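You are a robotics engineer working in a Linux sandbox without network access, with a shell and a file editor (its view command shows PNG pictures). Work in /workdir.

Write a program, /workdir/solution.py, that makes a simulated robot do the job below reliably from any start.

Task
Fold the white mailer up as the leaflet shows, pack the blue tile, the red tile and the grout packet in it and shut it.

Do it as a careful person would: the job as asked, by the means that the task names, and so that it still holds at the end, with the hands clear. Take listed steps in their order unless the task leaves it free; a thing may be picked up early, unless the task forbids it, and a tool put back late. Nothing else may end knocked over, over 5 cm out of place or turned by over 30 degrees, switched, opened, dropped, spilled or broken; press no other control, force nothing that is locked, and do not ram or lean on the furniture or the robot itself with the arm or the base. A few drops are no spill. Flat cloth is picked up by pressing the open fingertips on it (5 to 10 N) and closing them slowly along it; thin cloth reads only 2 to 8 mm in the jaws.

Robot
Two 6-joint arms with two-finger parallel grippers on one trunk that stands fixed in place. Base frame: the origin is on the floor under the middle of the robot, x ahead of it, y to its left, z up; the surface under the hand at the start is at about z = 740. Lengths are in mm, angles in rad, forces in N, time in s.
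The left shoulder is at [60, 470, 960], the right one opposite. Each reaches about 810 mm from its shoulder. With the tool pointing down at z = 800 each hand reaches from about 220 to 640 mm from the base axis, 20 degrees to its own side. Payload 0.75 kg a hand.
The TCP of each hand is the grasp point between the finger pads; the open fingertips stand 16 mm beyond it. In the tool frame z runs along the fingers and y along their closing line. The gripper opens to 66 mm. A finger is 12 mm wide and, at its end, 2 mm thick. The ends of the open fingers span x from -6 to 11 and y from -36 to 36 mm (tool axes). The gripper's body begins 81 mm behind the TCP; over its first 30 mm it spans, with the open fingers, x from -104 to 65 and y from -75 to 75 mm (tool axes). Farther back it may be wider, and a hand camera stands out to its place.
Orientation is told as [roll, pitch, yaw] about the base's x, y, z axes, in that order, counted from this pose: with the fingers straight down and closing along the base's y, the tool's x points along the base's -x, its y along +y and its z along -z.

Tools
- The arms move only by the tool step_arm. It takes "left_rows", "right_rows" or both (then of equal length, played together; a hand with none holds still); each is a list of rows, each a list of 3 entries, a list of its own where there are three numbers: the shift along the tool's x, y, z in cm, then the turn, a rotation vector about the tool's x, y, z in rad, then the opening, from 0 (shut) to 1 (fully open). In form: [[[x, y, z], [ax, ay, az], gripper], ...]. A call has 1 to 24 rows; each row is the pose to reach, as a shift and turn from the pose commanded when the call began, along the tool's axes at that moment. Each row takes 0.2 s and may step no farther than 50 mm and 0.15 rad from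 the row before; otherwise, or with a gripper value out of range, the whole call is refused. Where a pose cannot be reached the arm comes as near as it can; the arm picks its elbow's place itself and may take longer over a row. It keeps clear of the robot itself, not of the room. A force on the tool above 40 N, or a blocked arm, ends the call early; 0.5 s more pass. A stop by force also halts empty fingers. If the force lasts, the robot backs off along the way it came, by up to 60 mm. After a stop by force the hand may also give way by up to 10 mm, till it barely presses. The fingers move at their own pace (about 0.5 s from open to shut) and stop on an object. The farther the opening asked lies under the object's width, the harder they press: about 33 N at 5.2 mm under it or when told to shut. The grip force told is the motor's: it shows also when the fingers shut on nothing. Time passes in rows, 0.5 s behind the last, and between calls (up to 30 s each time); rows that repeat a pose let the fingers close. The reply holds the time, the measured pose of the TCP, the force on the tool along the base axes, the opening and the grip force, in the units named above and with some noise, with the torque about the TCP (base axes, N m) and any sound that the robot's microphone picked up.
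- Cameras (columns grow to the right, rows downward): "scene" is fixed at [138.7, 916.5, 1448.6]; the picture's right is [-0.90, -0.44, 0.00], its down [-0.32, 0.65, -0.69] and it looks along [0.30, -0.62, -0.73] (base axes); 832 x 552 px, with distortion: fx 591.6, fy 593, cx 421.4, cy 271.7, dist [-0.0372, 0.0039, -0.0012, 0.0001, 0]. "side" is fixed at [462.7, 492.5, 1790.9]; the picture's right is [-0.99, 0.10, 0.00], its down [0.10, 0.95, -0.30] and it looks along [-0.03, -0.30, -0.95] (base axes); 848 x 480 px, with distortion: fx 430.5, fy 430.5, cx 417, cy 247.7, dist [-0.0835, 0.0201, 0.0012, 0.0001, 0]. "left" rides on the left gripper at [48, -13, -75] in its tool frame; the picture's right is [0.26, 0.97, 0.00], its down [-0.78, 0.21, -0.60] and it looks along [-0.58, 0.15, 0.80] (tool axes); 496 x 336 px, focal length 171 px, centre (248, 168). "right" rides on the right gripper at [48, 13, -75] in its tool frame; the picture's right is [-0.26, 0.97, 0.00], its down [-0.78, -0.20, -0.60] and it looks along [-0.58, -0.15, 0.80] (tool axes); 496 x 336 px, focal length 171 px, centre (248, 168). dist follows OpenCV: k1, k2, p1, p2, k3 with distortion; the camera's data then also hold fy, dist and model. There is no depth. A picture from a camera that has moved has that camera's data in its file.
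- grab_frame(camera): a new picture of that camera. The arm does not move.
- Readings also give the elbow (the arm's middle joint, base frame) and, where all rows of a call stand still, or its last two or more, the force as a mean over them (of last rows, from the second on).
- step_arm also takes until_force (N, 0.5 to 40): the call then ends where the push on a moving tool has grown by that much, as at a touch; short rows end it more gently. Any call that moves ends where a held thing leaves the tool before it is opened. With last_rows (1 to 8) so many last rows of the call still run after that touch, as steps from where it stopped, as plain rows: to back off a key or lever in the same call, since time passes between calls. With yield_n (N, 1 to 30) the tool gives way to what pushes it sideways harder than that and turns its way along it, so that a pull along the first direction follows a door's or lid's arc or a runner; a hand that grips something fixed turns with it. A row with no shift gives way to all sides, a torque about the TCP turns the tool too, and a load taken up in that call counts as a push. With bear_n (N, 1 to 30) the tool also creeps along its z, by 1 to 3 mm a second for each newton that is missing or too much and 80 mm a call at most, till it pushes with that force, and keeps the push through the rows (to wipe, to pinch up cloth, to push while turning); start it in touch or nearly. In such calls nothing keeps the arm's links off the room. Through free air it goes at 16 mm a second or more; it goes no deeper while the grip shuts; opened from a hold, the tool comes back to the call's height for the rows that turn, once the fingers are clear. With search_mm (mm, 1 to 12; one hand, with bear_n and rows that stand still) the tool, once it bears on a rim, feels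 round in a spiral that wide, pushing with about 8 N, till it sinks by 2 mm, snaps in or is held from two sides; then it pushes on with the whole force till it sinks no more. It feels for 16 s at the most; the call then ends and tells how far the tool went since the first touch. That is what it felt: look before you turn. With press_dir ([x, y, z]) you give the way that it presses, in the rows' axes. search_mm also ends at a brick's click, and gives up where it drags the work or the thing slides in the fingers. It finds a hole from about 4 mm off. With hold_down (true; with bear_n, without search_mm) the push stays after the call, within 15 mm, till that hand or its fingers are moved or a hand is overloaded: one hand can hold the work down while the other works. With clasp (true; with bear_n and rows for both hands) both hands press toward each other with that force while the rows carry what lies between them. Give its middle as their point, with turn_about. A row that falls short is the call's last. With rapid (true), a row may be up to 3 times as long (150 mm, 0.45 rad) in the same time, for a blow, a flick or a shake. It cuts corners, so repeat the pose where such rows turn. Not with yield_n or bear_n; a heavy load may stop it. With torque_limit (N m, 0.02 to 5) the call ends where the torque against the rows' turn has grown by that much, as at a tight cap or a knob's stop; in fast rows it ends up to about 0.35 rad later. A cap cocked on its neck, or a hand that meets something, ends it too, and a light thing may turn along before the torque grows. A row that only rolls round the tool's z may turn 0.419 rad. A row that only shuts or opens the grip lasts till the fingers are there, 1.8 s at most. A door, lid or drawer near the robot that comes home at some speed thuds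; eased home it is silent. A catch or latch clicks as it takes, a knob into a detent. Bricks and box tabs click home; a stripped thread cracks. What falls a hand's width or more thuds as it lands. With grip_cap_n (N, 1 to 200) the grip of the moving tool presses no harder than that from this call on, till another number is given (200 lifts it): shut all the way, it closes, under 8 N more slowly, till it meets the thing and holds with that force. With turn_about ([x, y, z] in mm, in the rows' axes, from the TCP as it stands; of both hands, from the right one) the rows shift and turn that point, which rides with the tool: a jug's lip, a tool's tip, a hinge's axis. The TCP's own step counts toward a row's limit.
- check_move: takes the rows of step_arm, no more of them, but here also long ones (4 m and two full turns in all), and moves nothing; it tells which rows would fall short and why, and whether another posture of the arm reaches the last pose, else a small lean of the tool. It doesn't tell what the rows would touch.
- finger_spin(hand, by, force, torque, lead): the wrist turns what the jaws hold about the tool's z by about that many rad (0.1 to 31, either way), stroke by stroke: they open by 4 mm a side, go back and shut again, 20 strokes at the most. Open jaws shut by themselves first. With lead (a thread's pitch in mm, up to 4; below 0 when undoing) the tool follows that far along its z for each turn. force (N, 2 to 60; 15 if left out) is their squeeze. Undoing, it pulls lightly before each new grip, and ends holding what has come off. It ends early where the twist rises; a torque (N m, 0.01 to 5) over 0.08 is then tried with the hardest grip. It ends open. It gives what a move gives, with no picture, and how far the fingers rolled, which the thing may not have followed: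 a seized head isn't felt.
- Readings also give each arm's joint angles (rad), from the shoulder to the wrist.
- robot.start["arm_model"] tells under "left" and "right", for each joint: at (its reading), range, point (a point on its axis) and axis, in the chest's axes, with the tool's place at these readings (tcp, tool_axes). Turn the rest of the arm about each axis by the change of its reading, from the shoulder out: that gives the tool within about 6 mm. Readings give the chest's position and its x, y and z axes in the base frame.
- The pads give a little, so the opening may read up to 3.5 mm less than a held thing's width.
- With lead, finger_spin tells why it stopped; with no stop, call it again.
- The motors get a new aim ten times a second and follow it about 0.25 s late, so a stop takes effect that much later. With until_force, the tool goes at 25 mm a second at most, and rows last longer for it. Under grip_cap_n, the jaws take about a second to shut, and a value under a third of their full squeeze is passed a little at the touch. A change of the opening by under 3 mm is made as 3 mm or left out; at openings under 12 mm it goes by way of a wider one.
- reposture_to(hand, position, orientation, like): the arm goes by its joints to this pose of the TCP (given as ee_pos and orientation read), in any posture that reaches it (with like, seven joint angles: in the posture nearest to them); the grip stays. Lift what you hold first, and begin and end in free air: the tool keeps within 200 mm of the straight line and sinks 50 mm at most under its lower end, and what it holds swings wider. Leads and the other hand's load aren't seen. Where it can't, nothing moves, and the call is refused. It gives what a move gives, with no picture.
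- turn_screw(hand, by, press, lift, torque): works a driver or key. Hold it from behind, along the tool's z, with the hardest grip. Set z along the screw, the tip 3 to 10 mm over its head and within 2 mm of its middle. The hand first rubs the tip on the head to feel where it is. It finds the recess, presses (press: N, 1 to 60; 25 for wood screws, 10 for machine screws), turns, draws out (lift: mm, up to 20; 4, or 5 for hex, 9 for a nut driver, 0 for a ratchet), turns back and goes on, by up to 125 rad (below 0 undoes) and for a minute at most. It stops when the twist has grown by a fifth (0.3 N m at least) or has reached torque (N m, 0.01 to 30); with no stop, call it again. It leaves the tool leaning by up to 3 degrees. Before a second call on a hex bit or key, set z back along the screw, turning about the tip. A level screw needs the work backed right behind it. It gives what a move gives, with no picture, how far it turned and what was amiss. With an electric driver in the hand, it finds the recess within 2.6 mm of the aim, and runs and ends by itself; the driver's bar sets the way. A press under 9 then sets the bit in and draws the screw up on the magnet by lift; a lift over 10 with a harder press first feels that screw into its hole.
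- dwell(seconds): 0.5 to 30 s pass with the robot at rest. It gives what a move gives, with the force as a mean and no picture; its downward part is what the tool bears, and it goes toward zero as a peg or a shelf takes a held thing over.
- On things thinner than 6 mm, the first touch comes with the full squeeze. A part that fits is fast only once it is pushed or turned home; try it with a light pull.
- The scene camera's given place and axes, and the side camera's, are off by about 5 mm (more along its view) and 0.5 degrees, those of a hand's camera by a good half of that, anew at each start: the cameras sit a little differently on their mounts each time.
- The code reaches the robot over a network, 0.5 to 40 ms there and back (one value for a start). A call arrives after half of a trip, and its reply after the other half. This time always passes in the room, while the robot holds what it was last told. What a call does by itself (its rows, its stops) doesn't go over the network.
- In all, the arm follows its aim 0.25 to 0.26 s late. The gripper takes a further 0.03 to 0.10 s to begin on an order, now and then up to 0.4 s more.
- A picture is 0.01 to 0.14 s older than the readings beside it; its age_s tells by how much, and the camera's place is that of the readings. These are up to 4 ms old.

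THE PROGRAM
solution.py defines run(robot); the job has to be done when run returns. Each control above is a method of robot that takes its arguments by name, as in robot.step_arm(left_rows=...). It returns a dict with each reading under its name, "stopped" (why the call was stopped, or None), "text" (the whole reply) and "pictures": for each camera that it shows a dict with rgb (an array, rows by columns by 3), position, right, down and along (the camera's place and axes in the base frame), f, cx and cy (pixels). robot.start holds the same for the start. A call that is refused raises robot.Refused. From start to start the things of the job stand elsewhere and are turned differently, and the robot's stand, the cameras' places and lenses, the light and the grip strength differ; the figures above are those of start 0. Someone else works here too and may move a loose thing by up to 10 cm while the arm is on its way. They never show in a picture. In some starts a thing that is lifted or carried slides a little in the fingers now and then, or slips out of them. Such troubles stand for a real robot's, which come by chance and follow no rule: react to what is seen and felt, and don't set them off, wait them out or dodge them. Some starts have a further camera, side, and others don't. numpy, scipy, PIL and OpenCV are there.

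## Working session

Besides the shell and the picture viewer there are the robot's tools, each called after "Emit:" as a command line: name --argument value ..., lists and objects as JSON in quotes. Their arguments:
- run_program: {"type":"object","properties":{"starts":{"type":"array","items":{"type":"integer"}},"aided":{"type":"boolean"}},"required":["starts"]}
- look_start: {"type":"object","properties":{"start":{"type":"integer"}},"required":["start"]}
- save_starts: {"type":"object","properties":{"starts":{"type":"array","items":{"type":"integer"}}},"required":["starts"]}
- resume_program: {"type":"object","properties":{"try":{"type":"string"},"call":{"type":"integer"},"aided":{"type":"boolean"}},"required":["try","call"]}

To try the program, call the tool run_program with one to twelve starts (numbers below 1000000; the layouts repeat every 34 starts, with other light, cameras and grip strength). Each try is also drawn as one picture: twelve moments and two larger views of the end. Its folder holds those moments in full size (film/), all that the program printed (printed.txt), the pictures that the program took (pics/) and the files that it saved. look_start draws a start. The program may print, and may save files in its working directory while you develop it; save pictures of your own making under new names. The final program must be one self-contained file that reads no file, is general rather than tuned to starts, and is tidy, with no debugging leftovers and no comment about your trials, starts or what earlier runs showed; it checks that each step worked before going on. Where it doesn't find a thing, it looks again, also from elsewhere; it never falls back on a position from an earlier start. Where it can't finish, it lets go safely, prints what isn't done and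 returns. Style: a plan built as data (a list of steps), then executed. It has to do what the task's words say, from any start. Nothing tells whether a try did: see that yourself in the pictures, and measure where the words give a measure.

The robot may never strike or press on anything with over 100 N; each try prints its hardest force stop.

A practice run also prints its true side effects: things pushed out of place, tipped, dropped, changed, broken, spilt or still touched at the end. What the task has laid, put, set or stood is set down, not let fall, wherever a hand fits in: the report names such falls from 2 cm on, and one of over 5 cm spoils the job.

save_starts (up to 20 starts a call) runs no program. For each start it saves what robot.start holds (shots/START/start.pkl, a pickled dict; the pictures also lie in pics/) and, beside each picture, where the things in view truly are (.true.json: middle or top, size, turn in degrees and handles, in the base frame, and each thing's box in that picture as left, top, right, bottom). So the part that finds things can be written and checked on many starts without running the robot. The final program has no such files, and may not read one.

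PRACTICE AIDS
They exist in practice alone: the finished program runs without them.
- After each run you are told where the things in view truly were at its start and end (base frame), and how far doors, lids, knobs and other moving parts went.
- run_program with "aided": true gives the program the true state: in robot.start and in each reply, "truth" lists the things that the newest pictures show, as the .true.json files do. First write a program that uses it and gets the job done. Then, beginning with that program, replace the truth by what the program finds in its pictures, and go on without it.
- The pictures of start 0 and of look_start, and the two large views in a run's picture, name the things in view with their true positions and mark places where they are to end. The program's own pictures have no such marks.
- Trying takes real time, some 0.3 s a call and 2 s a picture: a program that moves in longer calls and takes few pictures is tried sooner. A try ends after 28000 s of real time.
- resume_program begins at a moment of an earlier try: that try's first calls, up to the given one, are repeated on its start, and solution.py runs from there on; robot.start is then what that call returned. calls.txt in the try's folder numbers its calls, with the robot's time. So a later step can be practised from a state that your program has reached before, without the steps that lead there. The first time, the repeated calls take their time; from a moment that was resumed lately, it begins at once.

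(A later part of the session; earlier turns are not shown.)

View /workdir/view/leaf.png

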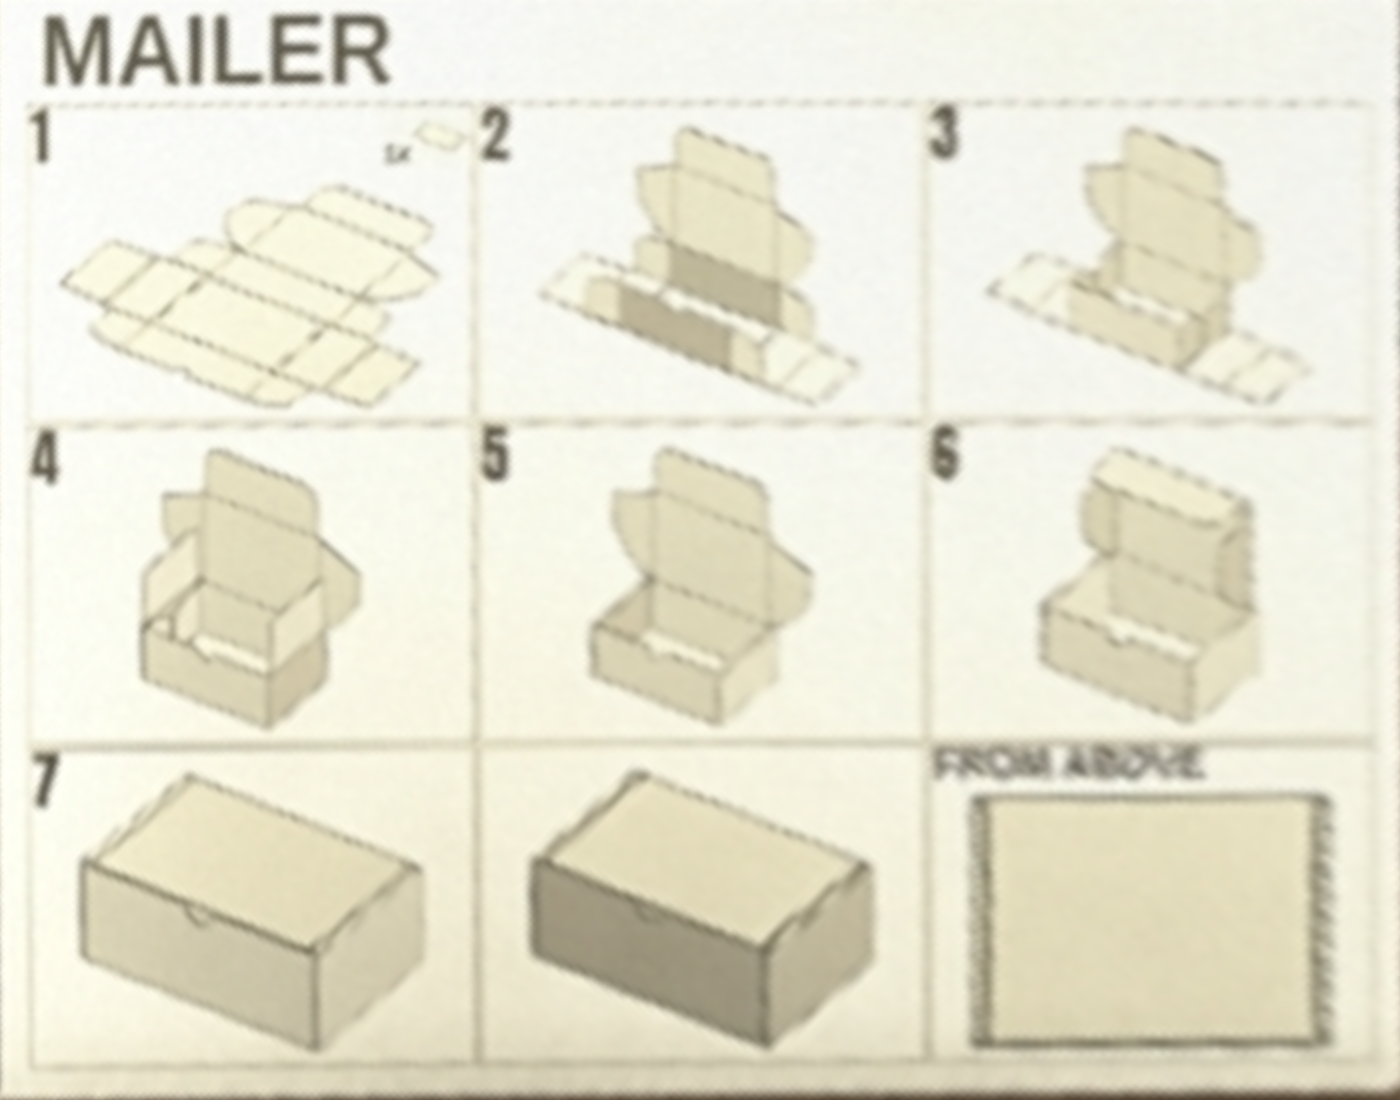

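View /workdir/view/survey0.png

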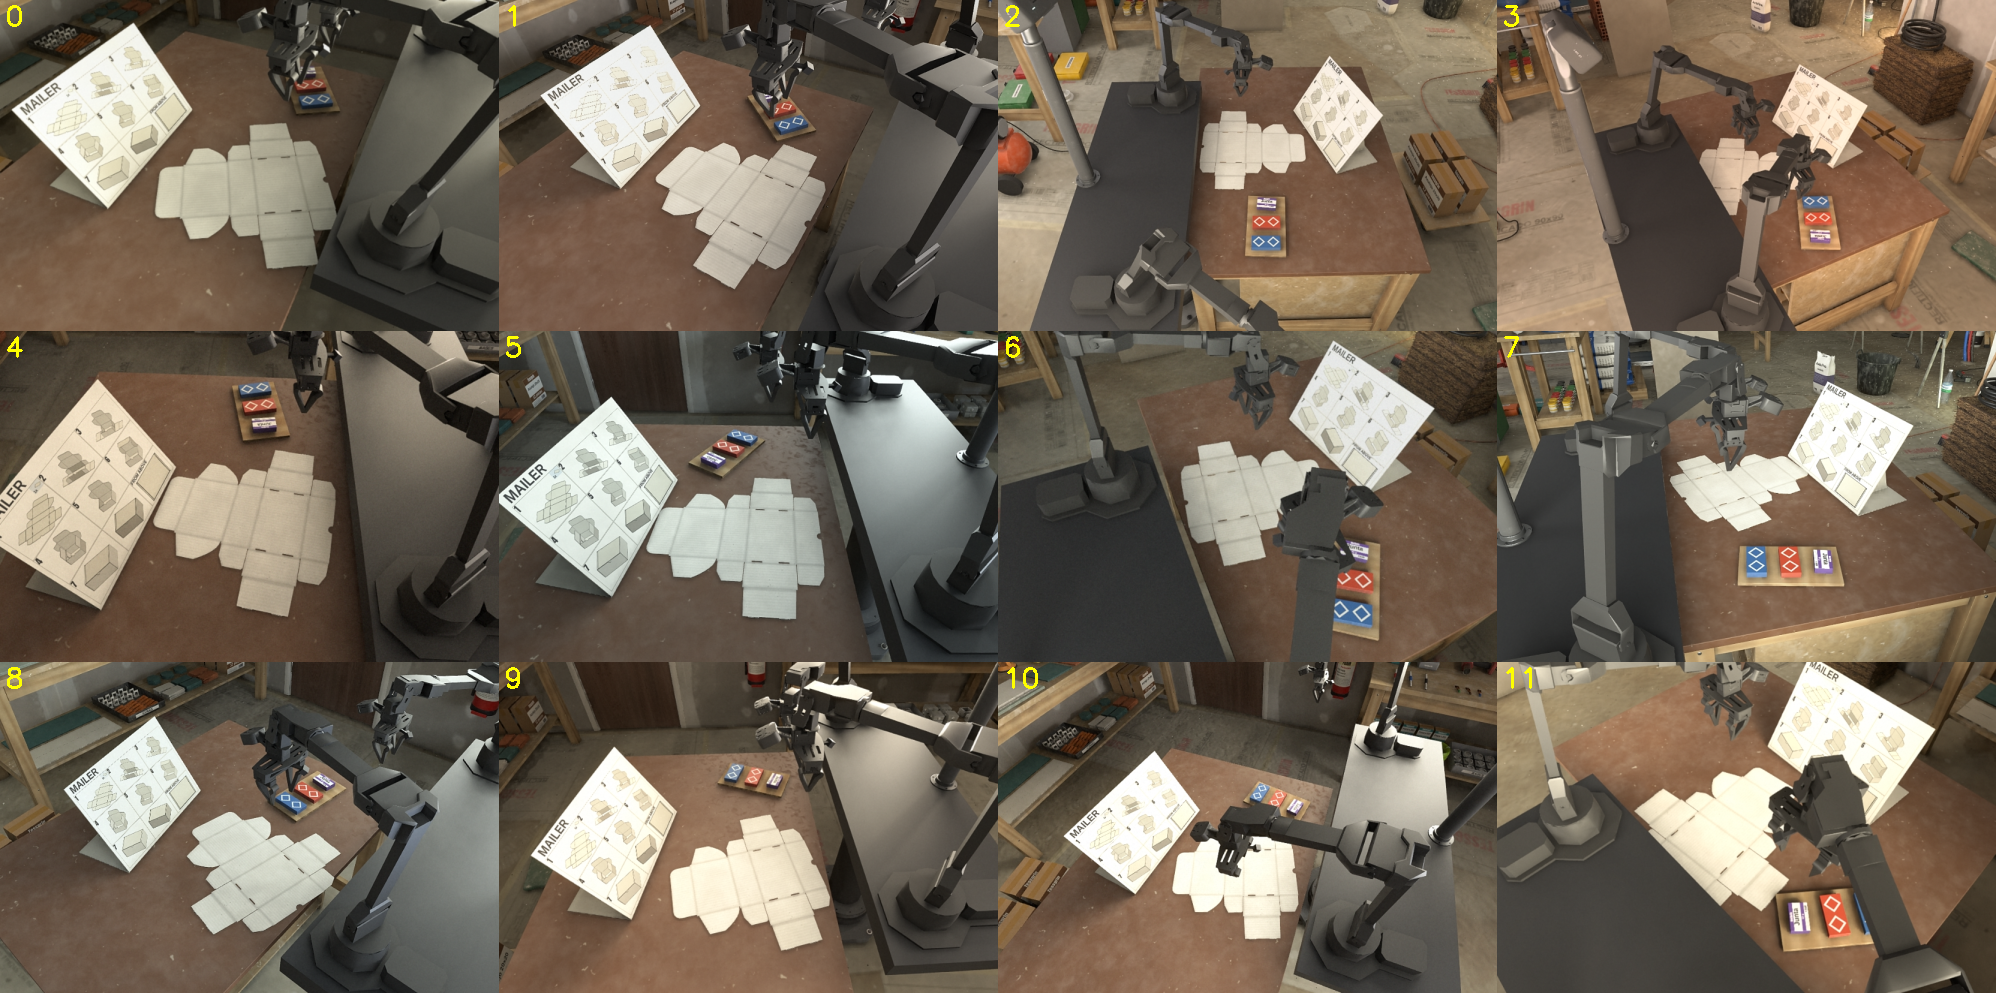

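View /workdir/view/survey1.png

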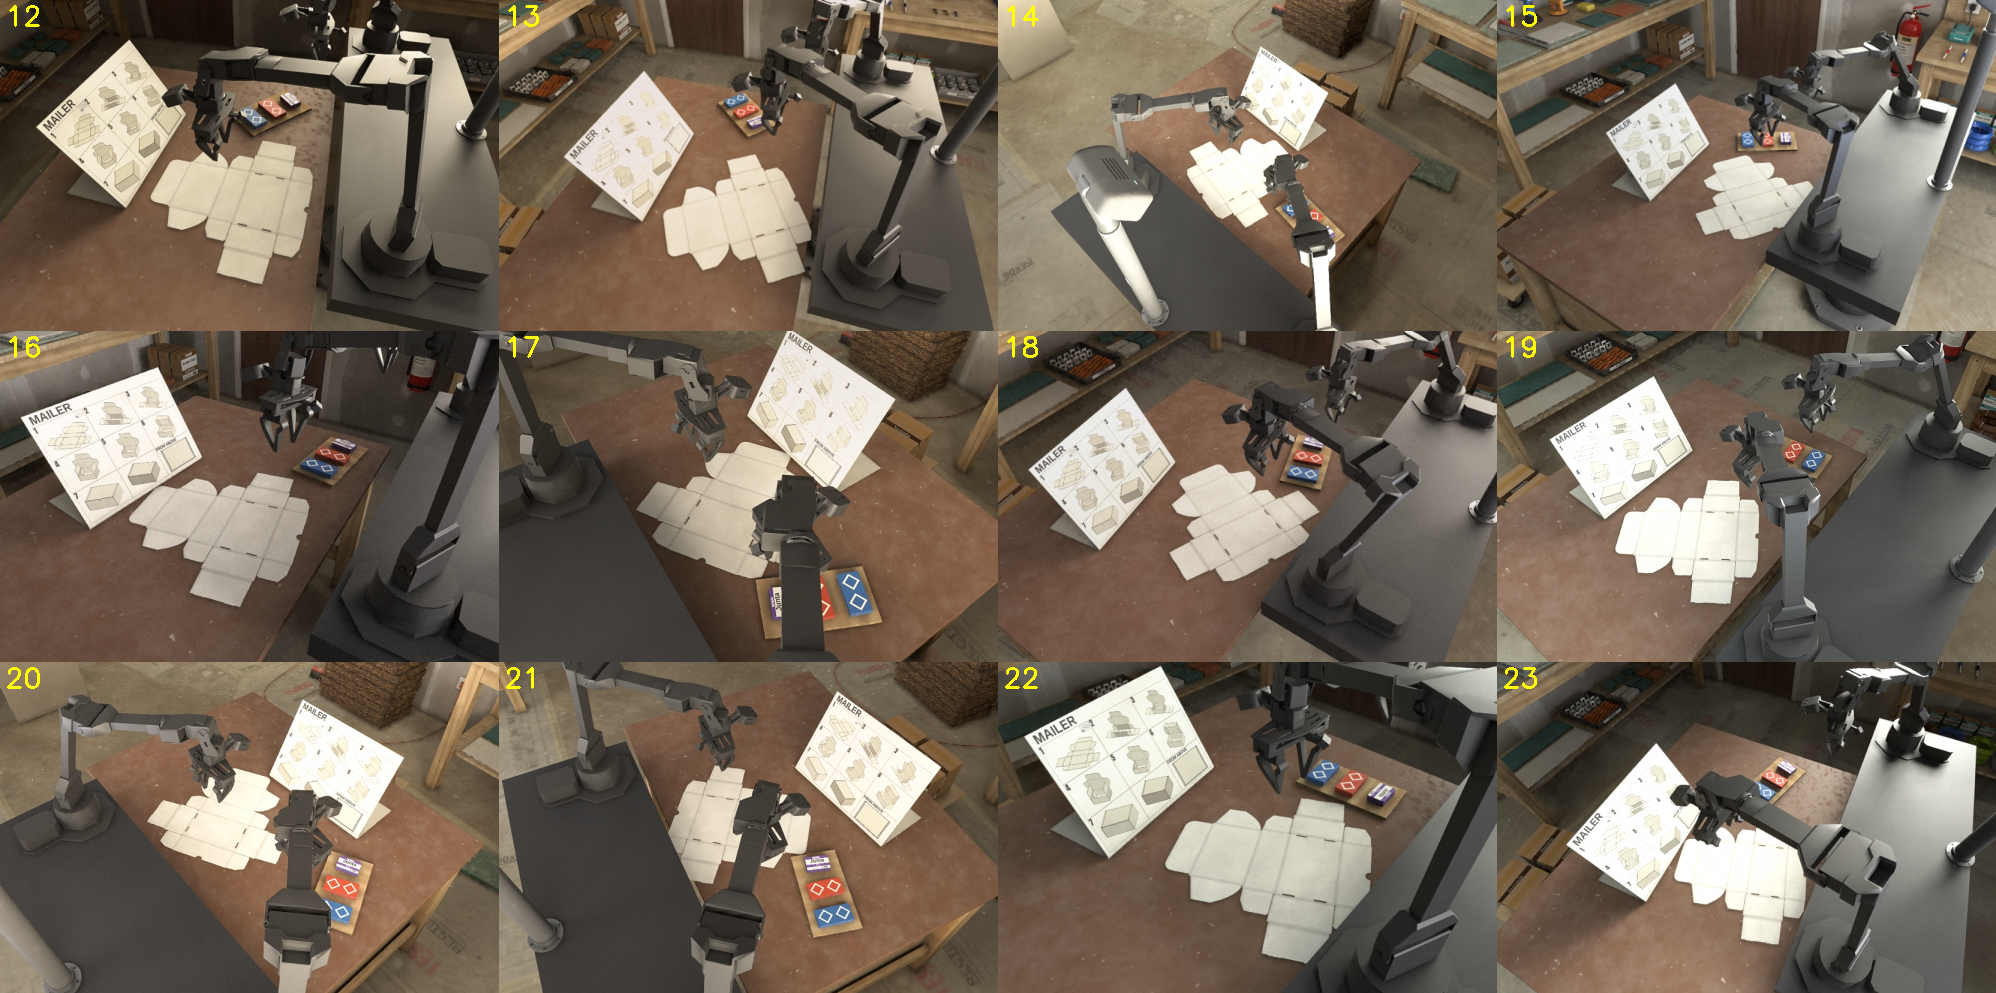

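View /workdir/view/survey2.png

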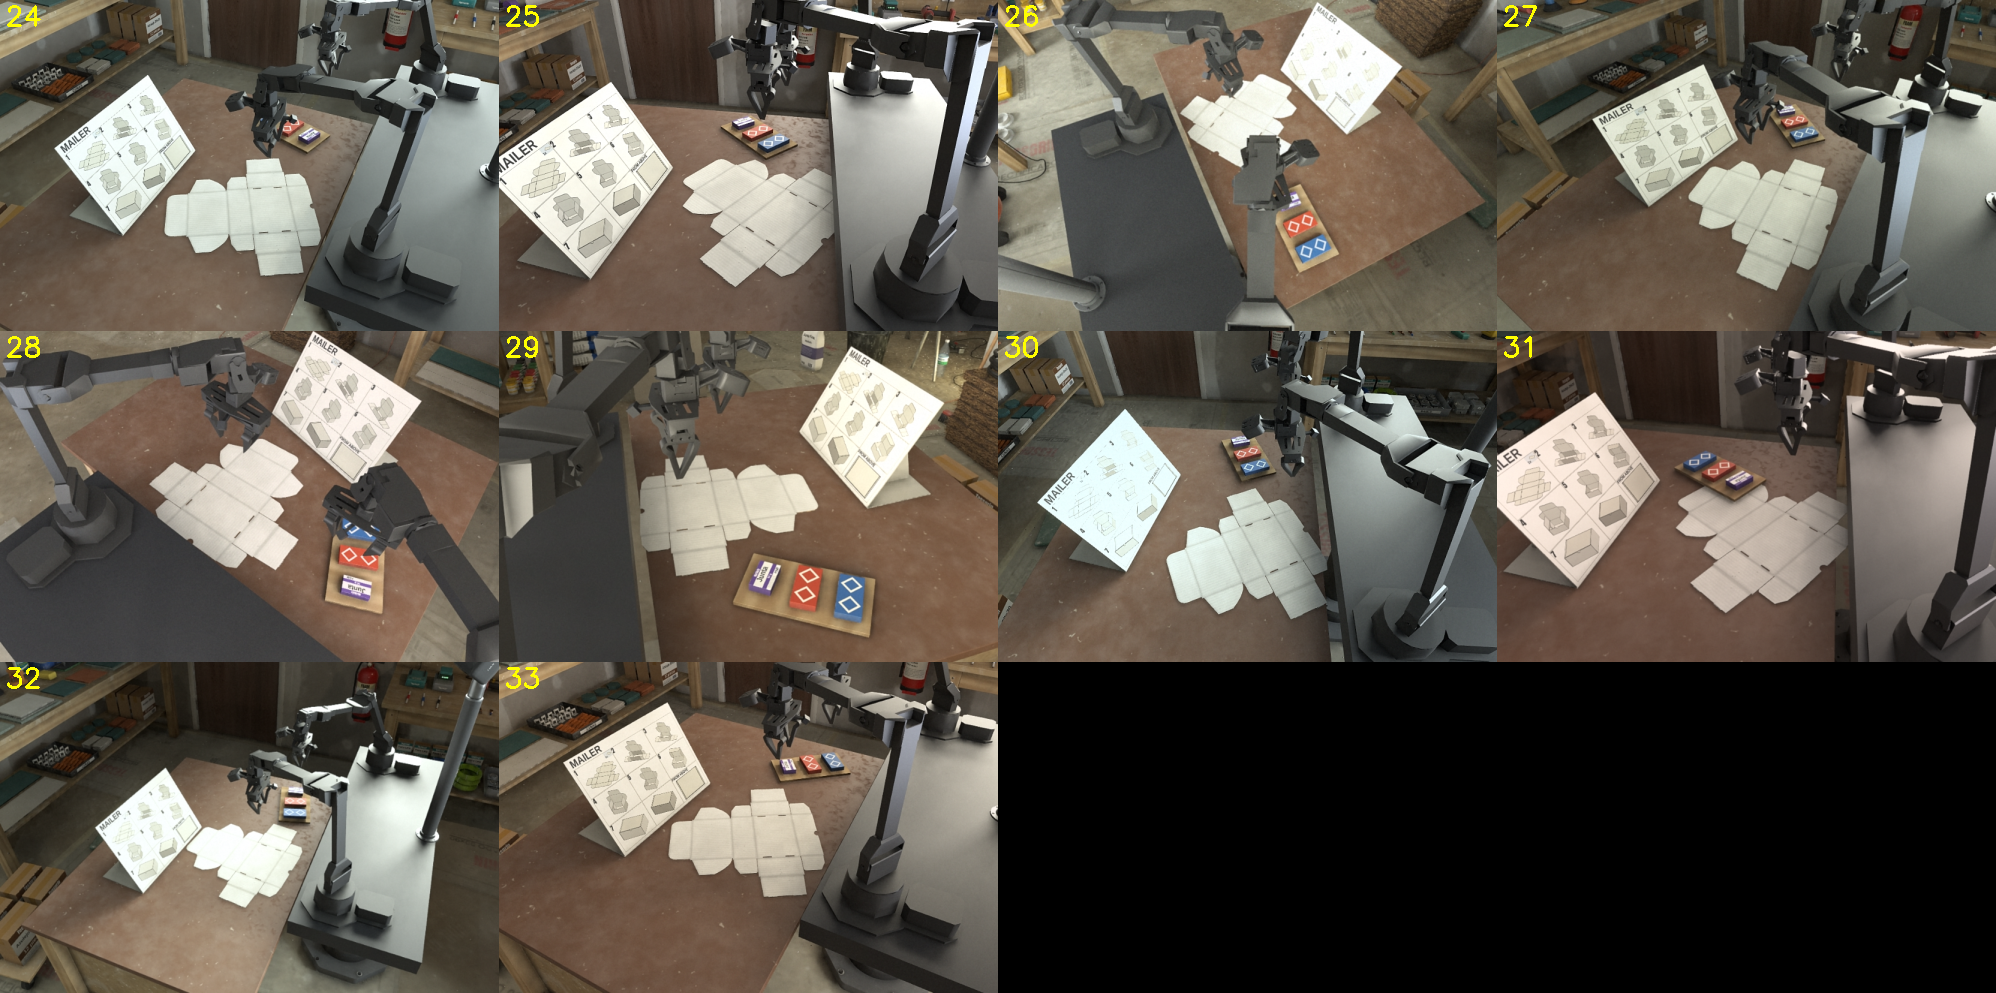

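```bash
cd /workdir; cat > dev/geom.py <<'E'
import pickle,json,glob,numpy as np,cv2,collections
acc=collections.defaultdict(list)
for s in range(34):
    th={}
    for f in glob.glob(f'shots/{s}/pics/*.true.json'):
        for t in json.load(open(f))['things']: th[t['name']]=t
    m=th['white mailer']
    a=np.radians(m['yaw']); R=np.array([[np.cos(a),-np.sin(a),0],[np.sin(a),np.cos(a),0],[0,0,1]])
    c=np.array(m['centre'])
    for n,t in th.items():
        if 'pivot' in t:
            h=(np.array(t['handles'][0])-c)@R if 'handles' in t else np.zeros(3)*np.nan
            acc[n].append(np.r_[(np.array(t['centre'])-c)@R,(np.array(t['pivot'])-c)@R,np.array(t['axis'])@R,h,t['shut_open'],t['now']])
np.set_printoptions(precision=1,suppress=True,linewidth=200)
for n,v in acc.items(): print(n,len(v),np.mean(v,0))
E
python3 dev/geom.py
```

```text
white mailer front wall 30 [  0.  -94.6   0.   -0.1 -61.1   0.   -1.    0.    0.    nan   nan   nan  90.    0.    0. ]
white mailer back wall 34 [ 0.  95.1  0.  -0.  61.   0.   1.  -0.   0.   nan  nan  nan 90.   0.   0. ]
white mailer right front ear 24 [120.5 -93.6   0.   93.2 -95.5   0.   -0.   -1.    0.  142.2 -89.7   0.   90.    0.    0. ]
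white mailer right outer wall 30 [129.9  -0.    0.   95.7  -0.    0.   -0.   -1.    0.    nan   nan   nan  90.    0.    0. ]
white mailer right inner wall 24 [202.2  -0.1   0.  168.7   0.1   0.   -0.   -1.    0.  228.    0.1   0.   90.    0.    0. ]
white mailer left outer wall 34 [-130.1   -0.1    0.   -95.9   -0.     0.     0.     1.     0.     nan    nan    nan   90.     0.    -0. ]
white mailer left front ear 19 [-120.9  -93.3    0.   -93.6  -95.5    0.     0.     1.     0.  -142.5  -89.6    0.    90.     0.     0. ]
white mailer right wall top 26 [166.2  -0.1   0.  163.8  -0.    0.   -0.   -1.    0.    nan   nan   nan  90.    0.    0. ]
white mailer right back ear 32 [120.7  93.4   0.   93.4  95.5   0.    0.   -1.    0.  142.5  89.5   0.   90.    0.    0. ]
white mailer left back ear 24 [-120.8   93.3    0.   -93.5   95.4    0.    -0.     1.     0.  -142.5   89.3    0.    90.     0.     0. ]
white mailer lid 19 [  0.1 188.8   0.    0.  129.    0.    1.   -0.    0.    nan   nan   nan  90.    0.    0. ]
white mailer left wall top 20 [-166.4    0.     0.  -163.8    0.1    0.     0.     1.     0.     nan    nan    nan   90.     0.     0. ]
white mailer left lid wing 9 [-113.5  190.2    0.   -87.5  187.9    0.    -0.     1.     0.  -139.5  202.4    0.    90.     0.     0. ]
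white mailer right lid wing 16 [113.5 190.1   0.   87.6 188.1   0.    0.   -1.    0.  139.6 202.5   0.   90.    0.    0. ]
white mailer left inner wall 3 [-202.2   -0.3    0.  -168.7   -0.1    0.     0.     1.     0.  -228.2   -0.1    0.    90.     0.     0. ]
white mailer tuck flap 5 [ -1.4 279.2   0.   -1.3 248.2   0.    1.    0.    0.   -1.4 302.4   0.   90.    0.    0. ]
```

```bash
cd /workdir; cat > solution.py <<'E'
import os, time, pickle
import numpy as np
def run(robot):
    print(os.getcwd(), os.path.exists('/workdir/dev/geom.py'))
    def call(name, **k):
        t=time.time()
        r=getattr(robot,name)(**k)
        print('-----',name,'real',round(time.time()-t,2),'keys',[x for x in r if x not in robot.start],'pics',list(r.get('pictures',{})))
        print(r['text'])
        return r
    call('step_arm',left_rows=[[[0,0,0],[0,0,0],1]]*3)
    call('step_arm',left_rows=[[[0,0,i*2],[0,0,0],1] for i in range(1,6)])
    call('dwell',seconds=1)
    r=call('grab_frame',camera='left')
    print({k:v for k,v in r['pictures']['left'].items() if k!='rgb'})
    print(str(r.get('truth'))[:1500])
    call('check_move',left_rows=[[[-60,0,0],[0,0,0],1]])
    r=call('step_arm',left_rows=[[[0,0,i*2],[0,0,0],0] for i in range(1,8)])
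    r=call('step_arm',left_rows=[[[0,0,i*.3],[0,0,0],0] for i in range(1,24)],until_force=8)
    print(str(r.get('truth'))[:300])
    call('dwell',seconds=1)
    r=call('grab_frame',camera='left')
    r=call('grab_frame',camera='scene')
    r=call('step_arm',left_rows=[[[0,0,-i*2],[0,0,0],0] for i in range(1,5)])
E
```

```text
(no output)
```

Emit:
run_program --starts '[1]' --aided true

```text
start 1: the program ran to its end; ended at 14 s after 11 calls; force stops 0; side effects: none; picture: runs/003_start1/film.png
truly, at the start (base frame, mm): white mailer middle [390.0, 321.0, 741.0], turned -90.0 degrees; blue tile middle [459.0, 5.0, 757.0], turned -127.0 degrees; white mailer inside top [394.0, 321.0, 742.0], turned -90.0 degrees; red tile middle [525.0, -48.0, 757.0], turned -127.0 degrees; grout packet middle [591.0, -101.0, 758.0], turned -132.0 degrees; white mailer front wall middle [296.0, 321.0, 741.0], turned to 0.0 degrees (shut 90.0, open 0.0); white mailer right outer wall middle [390.0, 191.0, 741.0], turned to 0.0 degrees (shut 90.0, open 0.0); white mailer back wall middle [486.0, 320.0, 741.0], turned to -0.0 degrees (shut 90.0, open 0.0); white mailer right front ear middle [296.0, 201.0, 741.0], turned to -0.0 degrees (shut 90.0, open 0.0); white mailer right back ear middle [483.0, 200.0, 741.0], turned to 0.0 degrees (shut 90.0, open 0.0); white mailer right wall top middle [390.0, 155.0, 741.0], turned to 0.0 degrees (shut 90.0, open 0.0); white mailer left outer wall middle [391.0, 451.0, 741.0], turned to -0.0 degrees (shut 90.0, open 0.0); white mailer right inner wall middle [389.0, 119.0, 741.0], turned to 0.0 degrees (shut 90.0, open 0.0); white mailer left front ear middle [298.0, 442.0, 741.0], turned to -0.0 degrees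 (shut 90.0, open 0.0); white mailer left back ear middle [485.0, 441.0, 741.0], turned to 0.0 degrees (shut 90.0, open 0.0); white mailer lid middle [579.0, 320.0, 741.0], turned to 0.0 degrees (shut 90.0, open 0.0)
truly, at the end (base frame, mm): white mailer middle [390.0, 321.0, 741.0], turned -90.0 degrees; blue tile middle [459.0, 5.0, 757.0], turned -127.0 degrees; white mailer inside top [394.0, 321.0, 742.0], turned -90.0 degrees; red tile middle [525.0, -48.0, 757.0], turned -127.0 degrees; grout packet middle [591.0, -101.0, 758.0], turned -132.0 degrees; white mailer front wall middle [296.0, 321.0, 741.0], turned to 0.0 degrees (shut 90.0, open 0.0); white mailer right outer wall middle [390.0, 191.0, 741.0], turned to 0.0 degrees (shut 90.0, open 0.0); white mailer back wall middle [485.0, 320.0, 741.0], turned to -0.0 degrees (shut 90.0, open 0.0); white mailer right front ear middle [296.0, 201.0, 741.0], turned to 0.0 degrees (shut 90.0, open 0.0); white mailer right wall top middle [390.0, 155.0, 741.0], turned to -0.0 degrees (shut 90.0, open 0.0); white mailer right back ear middle [483.0, 200.0, 741.0], turned to 0.0 degrees (shut 90.0, open 0.0); white mailer left outer wall middle [391.0, 451.0, 741.0], turned to 0.0 degrees (shut 90.0, open 0.0); white mailer left front ear middle [298.0, 442.0, 741.0], turned to 0.0 degrees (shut 90.0, open 0.0); white mailer right inner wall middle [389.0, 119.0, 741.0], turned to -0.0 degrees (shut 90.0, open 0.0); white mailer left back ear middle [484.0, 441.0, 741.0], turned to 0.0 degrees (shut 90.0, open 0.0); white mailer left wall top middle [391.0, 487.0, 741.0], turned to -0.0 degrees (shut 90.0, open 0.0)
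truly, parts that move: white mailer front wall turns from 90 (shut) to 0 (open) degrees: 0 at the start, 0 to 0 on the way, 0 at the end; white mailer right outer wall turns from 90 (shut) to 0 (open) degrees: 0 at the start, 0 to 0 on the way, 0 at the end; white mailer back wall turns from 90 (shut) to 0 (open) degrees: -0 at the start, -0 to -0 on the way, -0 at the end; white mailer right front ear turns from 90 (shut) to 0 (open) degrees: -0 at the start, -0 to -0 on the way, 0 at the end; white mailer right back ear turns from 90 (shut) to 0 (open) degrees: 0 at the start, 0 to 0 on the way, 0 at the end; white mailer right wall top turns from 90 (shut) to 0 (open) degrees: 0 at the start, 0 to 0 on the way, -0 at the end; white mailer left outer wall turns from 90 (shut) to 0 (open) degrees: -0 at the start, -0 to -0 on the way, 0 at the end; white mailer right inner wall turns from 90 (shut) to 0 (open) degrees: 0 at the start, 0 to 0 on the way, -0 at the end
, 1198.0]
left joints allow a turn about the tool's z of: [3.491, -2.443]
chest position: [-0.0, -0.1, 960.0]
chest axes: [[1.0, 0.0, 0.0], [0.0, 1.0, 0.0], [0.0, 0.0, 1.0]]
stopped in row 22 (left hand): the force on the tool changed by as much as was asked; the commanded pose now lies on the row's line, as far along as the tool got
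[{'name': 'white mailer', 'centre': [390.0, 321.0, 741.0], 'size': [191.0, 122.0, 2.0], 'yaw': -90.0, 'tilt': 0, 'foot_top_z': [740.0, 742.0]}, {'name': 'blue tile', 'centre': [459.0, 5.0, 757.0], 'size': [100.0, 50.0, 16.0], 'yaw': -127.0, 'tilt': 0, 'foot_top_z': [749.0, 765.0]}, {'name': 'white m
----- dwell real 1.5 keys ['left_mean force', 'right_mean force'] pics []
time_s: 12.6
left_ee_pos: [385.3, 293.9, 757.2]
left_orientation: [0.005, 0.007, 0.0]
left_wrist_force: [0.3, -0.2, -0.2]
left_mean force: [-0.16, 0.46, -0.31]
left_ft_torque: [-0.05, -0.22, -0.05]
left_gripper_width: 0.0
left_grasp_force: 26.4
left_joint angles: [0.497, 0.485, 0.0, 2.016, -0.002, 0.649, 0.497]
left_elbow: [228.9, 378.0, 1198.0]
right_ee_pos: [284.6, -43.0, 1059.0]
right_orientation: [-0.016, 0.011, 0.003]
right_wrist_force: [-0.8, -2.3, -1.0]
right_mean force: [-1.39, -2.85, -1.48]
right_ft_torque: [0.09, -0.06, 0.02]
right_gripper_width: 66.0
right_grasp_force: 0.3
right_joint angles: [1.086, 0.483, 0.0, 0.881, 0.003, 1.794, 1.08]
right_elbow: [150.0, -300.1, 1198.0]
chest position: [-0.0, -0.1, 960.0]
chest axes: [[1.0, 0.0, 0.0], [0.0, 1.0, 0.0], [0.0, 0.0, 1.0]]
----- grab_frame real 0.47 keys ['taken'] pics ['left']
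taken
----- grab_frame real 0.56 keys ['taken'] pics ['scene']
taken
----- step_arm real 0.69 keys ["left joints allow a turn about the tool's z of"] pics []
time_s: 13.9
left_ee_pos: [381.6, 295.0, 830.0]
left_orientation: [0.014, 0.026, -0.002]
left_wrist_force: [-0.7, -1.2, -5.7]
left_ft_torque: [-0.1, -0.24, 0.02]
left_gripper_width: 0.0
left_grasp_force: 26.0
left_joint angles: [0.497, 0.305, 0.0, 1.988, 0.002, 0.88, 0.494]
left_elbow: [188.9, 399.8, 1228.2]
right_ee_pos: [284.6, -43.0, 1059.0]
right_orientation: [-0.016, 0.011, 0.003]
right_wrist_force: [-1.1, -2.2, -1.0]
right_ft_torque: [0.1, -0.03, 0.01]
right_gripper_width: 66.0
right_grasp_force: 0.1
right_joint angles: [1.086, 0.483, 0.0, 0.881, 0.003, 1.794, 1.08]
right_elbow: [150.0, -300.1, 1198.0]
left joints allow a turn about the tool's z of: [3.491, -2.443]
chest position: [-0.0, -0.1, 960.0]
chest axes: [[1.0, 0.0, 0.0], [0.0, 1.0, 0.0], [0.0, 0.0, 1.0]]
```

```bash
cd /workdir; ls -R runs | head -50; grep -v -E "^(right_|chest)" runs/003_start1/printed.txt | cut -c1-700 | head -90; cat runs/003_start1/calls.txt | cut -c1-200
```

```text
runs:
003_start1

runs/003_start1:
calls.txt
film
film.png
pics
printed.txt
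solution.py

runs/003_start1/film:
00_0s.png
01_0s.png
02_6s.png
03_6s.png
04_6s.png
05_13s.png
06_13s.png
07_13s.png
08_13s.png
09_13s.png
10_14s.png
11_14s.png

runs/003_start1/pics:
000_left.json
000_left.png
000_right.json
000_right.png
000_scene.json
000_scene.png
000_side.json
000_side.png
004_left.json
004_left.png
011_left.json
011_left.png
012_scene.json
012_scene.png
/workdir/runs/003_start1 True
----- step_arm real 0.51 keys ['left_mean force', 'right_mean force', "left joints allow a turn about the tool's z of"] pics []
time_s: 1.2
left_ee_pos: [386.4, 292.8, 1049.8]
left_orientation: [0.009, 0.013, -0.002]
left_wrist_force: [1.6, -0.4, 0.8]
left_mean force: [1.11, -0.59, 1.13]
left_ft_torque: [0.09, 0.07, 0.01]
left_gripper_width: 66.0
left_grasp_force: 0.0
left_joint angles: [0.499, 0.051, 0.0, 1.545, -0.002, 1.562, 0.496]
left_elbow: [125.1, 434.0, 1256.8]
left joints allow a turn about the tool's z of: [3.491, -2.443]
----- step_arm real 0.68 keys ["left joints allow a turn about the tool's z of"] pics []
time_s: 2.7
left_ee_pos: [386.4, 293.5, 954.7]
left_orientation: [0.003, 0.001, -0.002]
left_wrist_force: [0.6, -1.4, 3.9]
left_ft_torque: [0.17, 0.23, -0.02]
left_gripper_width: 66.0
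left_grasp_force: 0.0
left_joint angles: [0.497, 0.098, 0.0, 1.806, -0.002, 1.243, 0.496]
left_elbow: [138.1, 428.0, 1253.0]
left joints allow a turn about the tool's z of: [3.491, -2.443]
----- dwell real 0.62 keys ['left_mean force', 'right_mean force'] pics []
time_s: 4.2
left_ee_pos: [386.3, 293.5, 953.8]
left_orientation: [0.003, 0.001, -0.002]
left_wrist_force: [-0.3, -1.2, 4.0]
left_mean force: [0.43, -0.65, 3.89]
left_ft_torque: [0.17, 0.21, 0.01]
left_gripper_width: 66.0
left_grasp_force: 0.1
left_joint angles: [0.497, 0.098, 0.0, 1.81, -0.002, 1.239, 0.496]
left_elbow: [138.1, 428.0, 1253.0]
----- grab_frame real 0.31 keys ['taken'] pics ['left']
taken
{'position': array([ 338.6,  280.5, 1027.7]), 'right': array([-0.2546,  0.9671,  0.0036]), 'down': array([0.777 , 0.2024, 0.5962]), 'along': array([ 0.5757,  0.1546, -0.8028]), 'f': 170.8, 'cx': 248.0, 'cy': 168.0, 'age_s': 0.017}
[{'name': 'white mailer', 'centre': [390.0, 321.0, 741.0], 'size': [191.0, 122.0, 2.0], 'yaw': -90.0, 'tilt': 0, 'foot_top_z': [740.0, 742.0]}, {'name': 'blue tile', 'centre': [459.0, 5.0, 757.0], 'size': [100.0, 50.0, 16.0], 'yaw': -127.0, 'tilt': 0, 'foot_top_z': [749.0, 765.0]}, {'name': 'white mailer inside', 'top': [394.0, 321.0, 742.0], 'size': [152.0, 96.0], 'yaw': -90.0}, {'name': 'red tile', 'centre': [525.0, -48.0, 757.0], 'size': [100.0, 50.0, 16.0], 'yaw': -127.0, 'tilt': 0, 'foot_top_z': [749.0, 765.0]}, {'name': 'grout packet', 'centre': [591.0, -101.0, 758.0], 'size': [70.0, 45.0, 18.0], 'yaw': -132.0, 'tilt': 0, 'foot_top_z': [749.0, 767.0]}, {'name': 'white mailer front wall
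----- check_move real 0.1 keys ['left hand would fall short'] pics []
left hand would fall short: row 1 (row 1: the arm is stretched; short by 381.0 mm and 0.0 rad; no clear posture reaches the last pose from here)
----- step_arm real 0.97 keys ["left joints allow a turn about the tool's z of"] pics []
time_s: 6.2
left_ee_pos: [387.4, 293.5, 815.1]
left_orientation: [0.003, 0.0, 0.0]
left_wrist_force: [1.6, -0.7, 3.8]
left_ft_torque: [0.06, 0.26, 0.02]
left_gripper_width: 0.0
left_grasp_force: 25.8
left_joint angles: [0.496, 0.34, 0.0, 1.997, -0.003, 0.806, 0.497]
left_elbow: [197.0, 396.1, 1223.1]
left joints allow a turn about the tool's z of: [3.491, -2.443]
----- step_arm real 3.19 keys ["left joints allow a turn about the tool's z of", 'stopped in row 22 (left hand)'] pics []
time_s: 11.1
left_ee_pos: [386.3, 293.9, 757.5]
left_orientation: [0.005, 0.001, -0.002]
left_wrist_force: [-1.2, 0.0, 0.3]
left_ft_torque: [-0.13, -0.24, 0.03]
left_gripper_width: 0.0
left_grasp_force: 25.1
left_joint angles: [0.497, 0.485, 0.0, 2.016, -0.005, 0.644, 0.499]
left_elbow: [228.9, 378.0, 1198.0]
left joints allow a turn about the tool's z of: [3.491, -2.443]
stopped in row 22 (left hand): the force on the tool changed by as much as was asked; the commanded pose now lies on the row's line, as far along as the tool got
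[{'name': 'white mailer', 'centre': [390.0, 321.0, 741.0], 'size': [191.0, 122.0, 2.0], 'yaw': -90.0, 'tilt': 0, 'foot_top_z': [740.0, 742.0]}, {'name': 'blue tile', 'centre': [459.0, 5.0, 757.0], 'size': [100.0, 50.0, 16.0], 'yaw': -127.0, 'tilt': 0, 'foot_top_z': [749.0, 765.0]}, {'name': 'white m
----- dwell real 1.5 keys ['left_mean force', 'right_mean force'] pics []
time_s: 12.6
left_ee_pos: [385.3, 293.9, 757.2]
left_orientation: [0.005, 0.007, 0.0]
left_wrist_force: [0.3, -0.2, -0.2]
left_mean force: [-0.16, 0.46, -0.31]
left_ft_torque: [-0.05, -0.22, -0.05]
left_gripper_width: 0.0
left_grasp_force: 26.4
left_joint angles: [0.497, 0.485, 0.0, 2.016, -0.002, 0.649, 0.497]
left_elbow: [228.9, 378.0, 1198.0]
----- grab_frame real 0.47 keys ['taken'] pics ['left']
taken
----- grab_frame real 0.56 keys ['taken'] pics ['scene']
taken
----- step_arm real 0.69 keys ["left joints allow a turn about the tool's z of"] pics []
time_s: 13.9
left_ee_pos: [381.6, 295.0, 830.0]
left_orientation: [0.014, 0.026, -0.002]
left_wrist_force: [-0.7, -1.2, -5.7]
left_ft_torque: [-0.1, -0.24, 0.02]
left_gripper_width: 0.0
left_grasp_force: 26.0
left_joint angles: [0.497, 0.305, 0.0, 1.988, 0.002, 0.88, 0.494]
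left_elbow: [188.9, 399.8, 1228.2]
1 1.2 s step_arm
2 2.7 s step_arm
3 4.2 s dwell
4 4.2 s grab_frame
5 4.2 s check_move
6 6.2 s step_arm
7 11.1 s step_arm
8 12.6 s dwell
9 12.6 s grab_frame
10 12.6 s grab_frame
11 13.9 s step_arm
```

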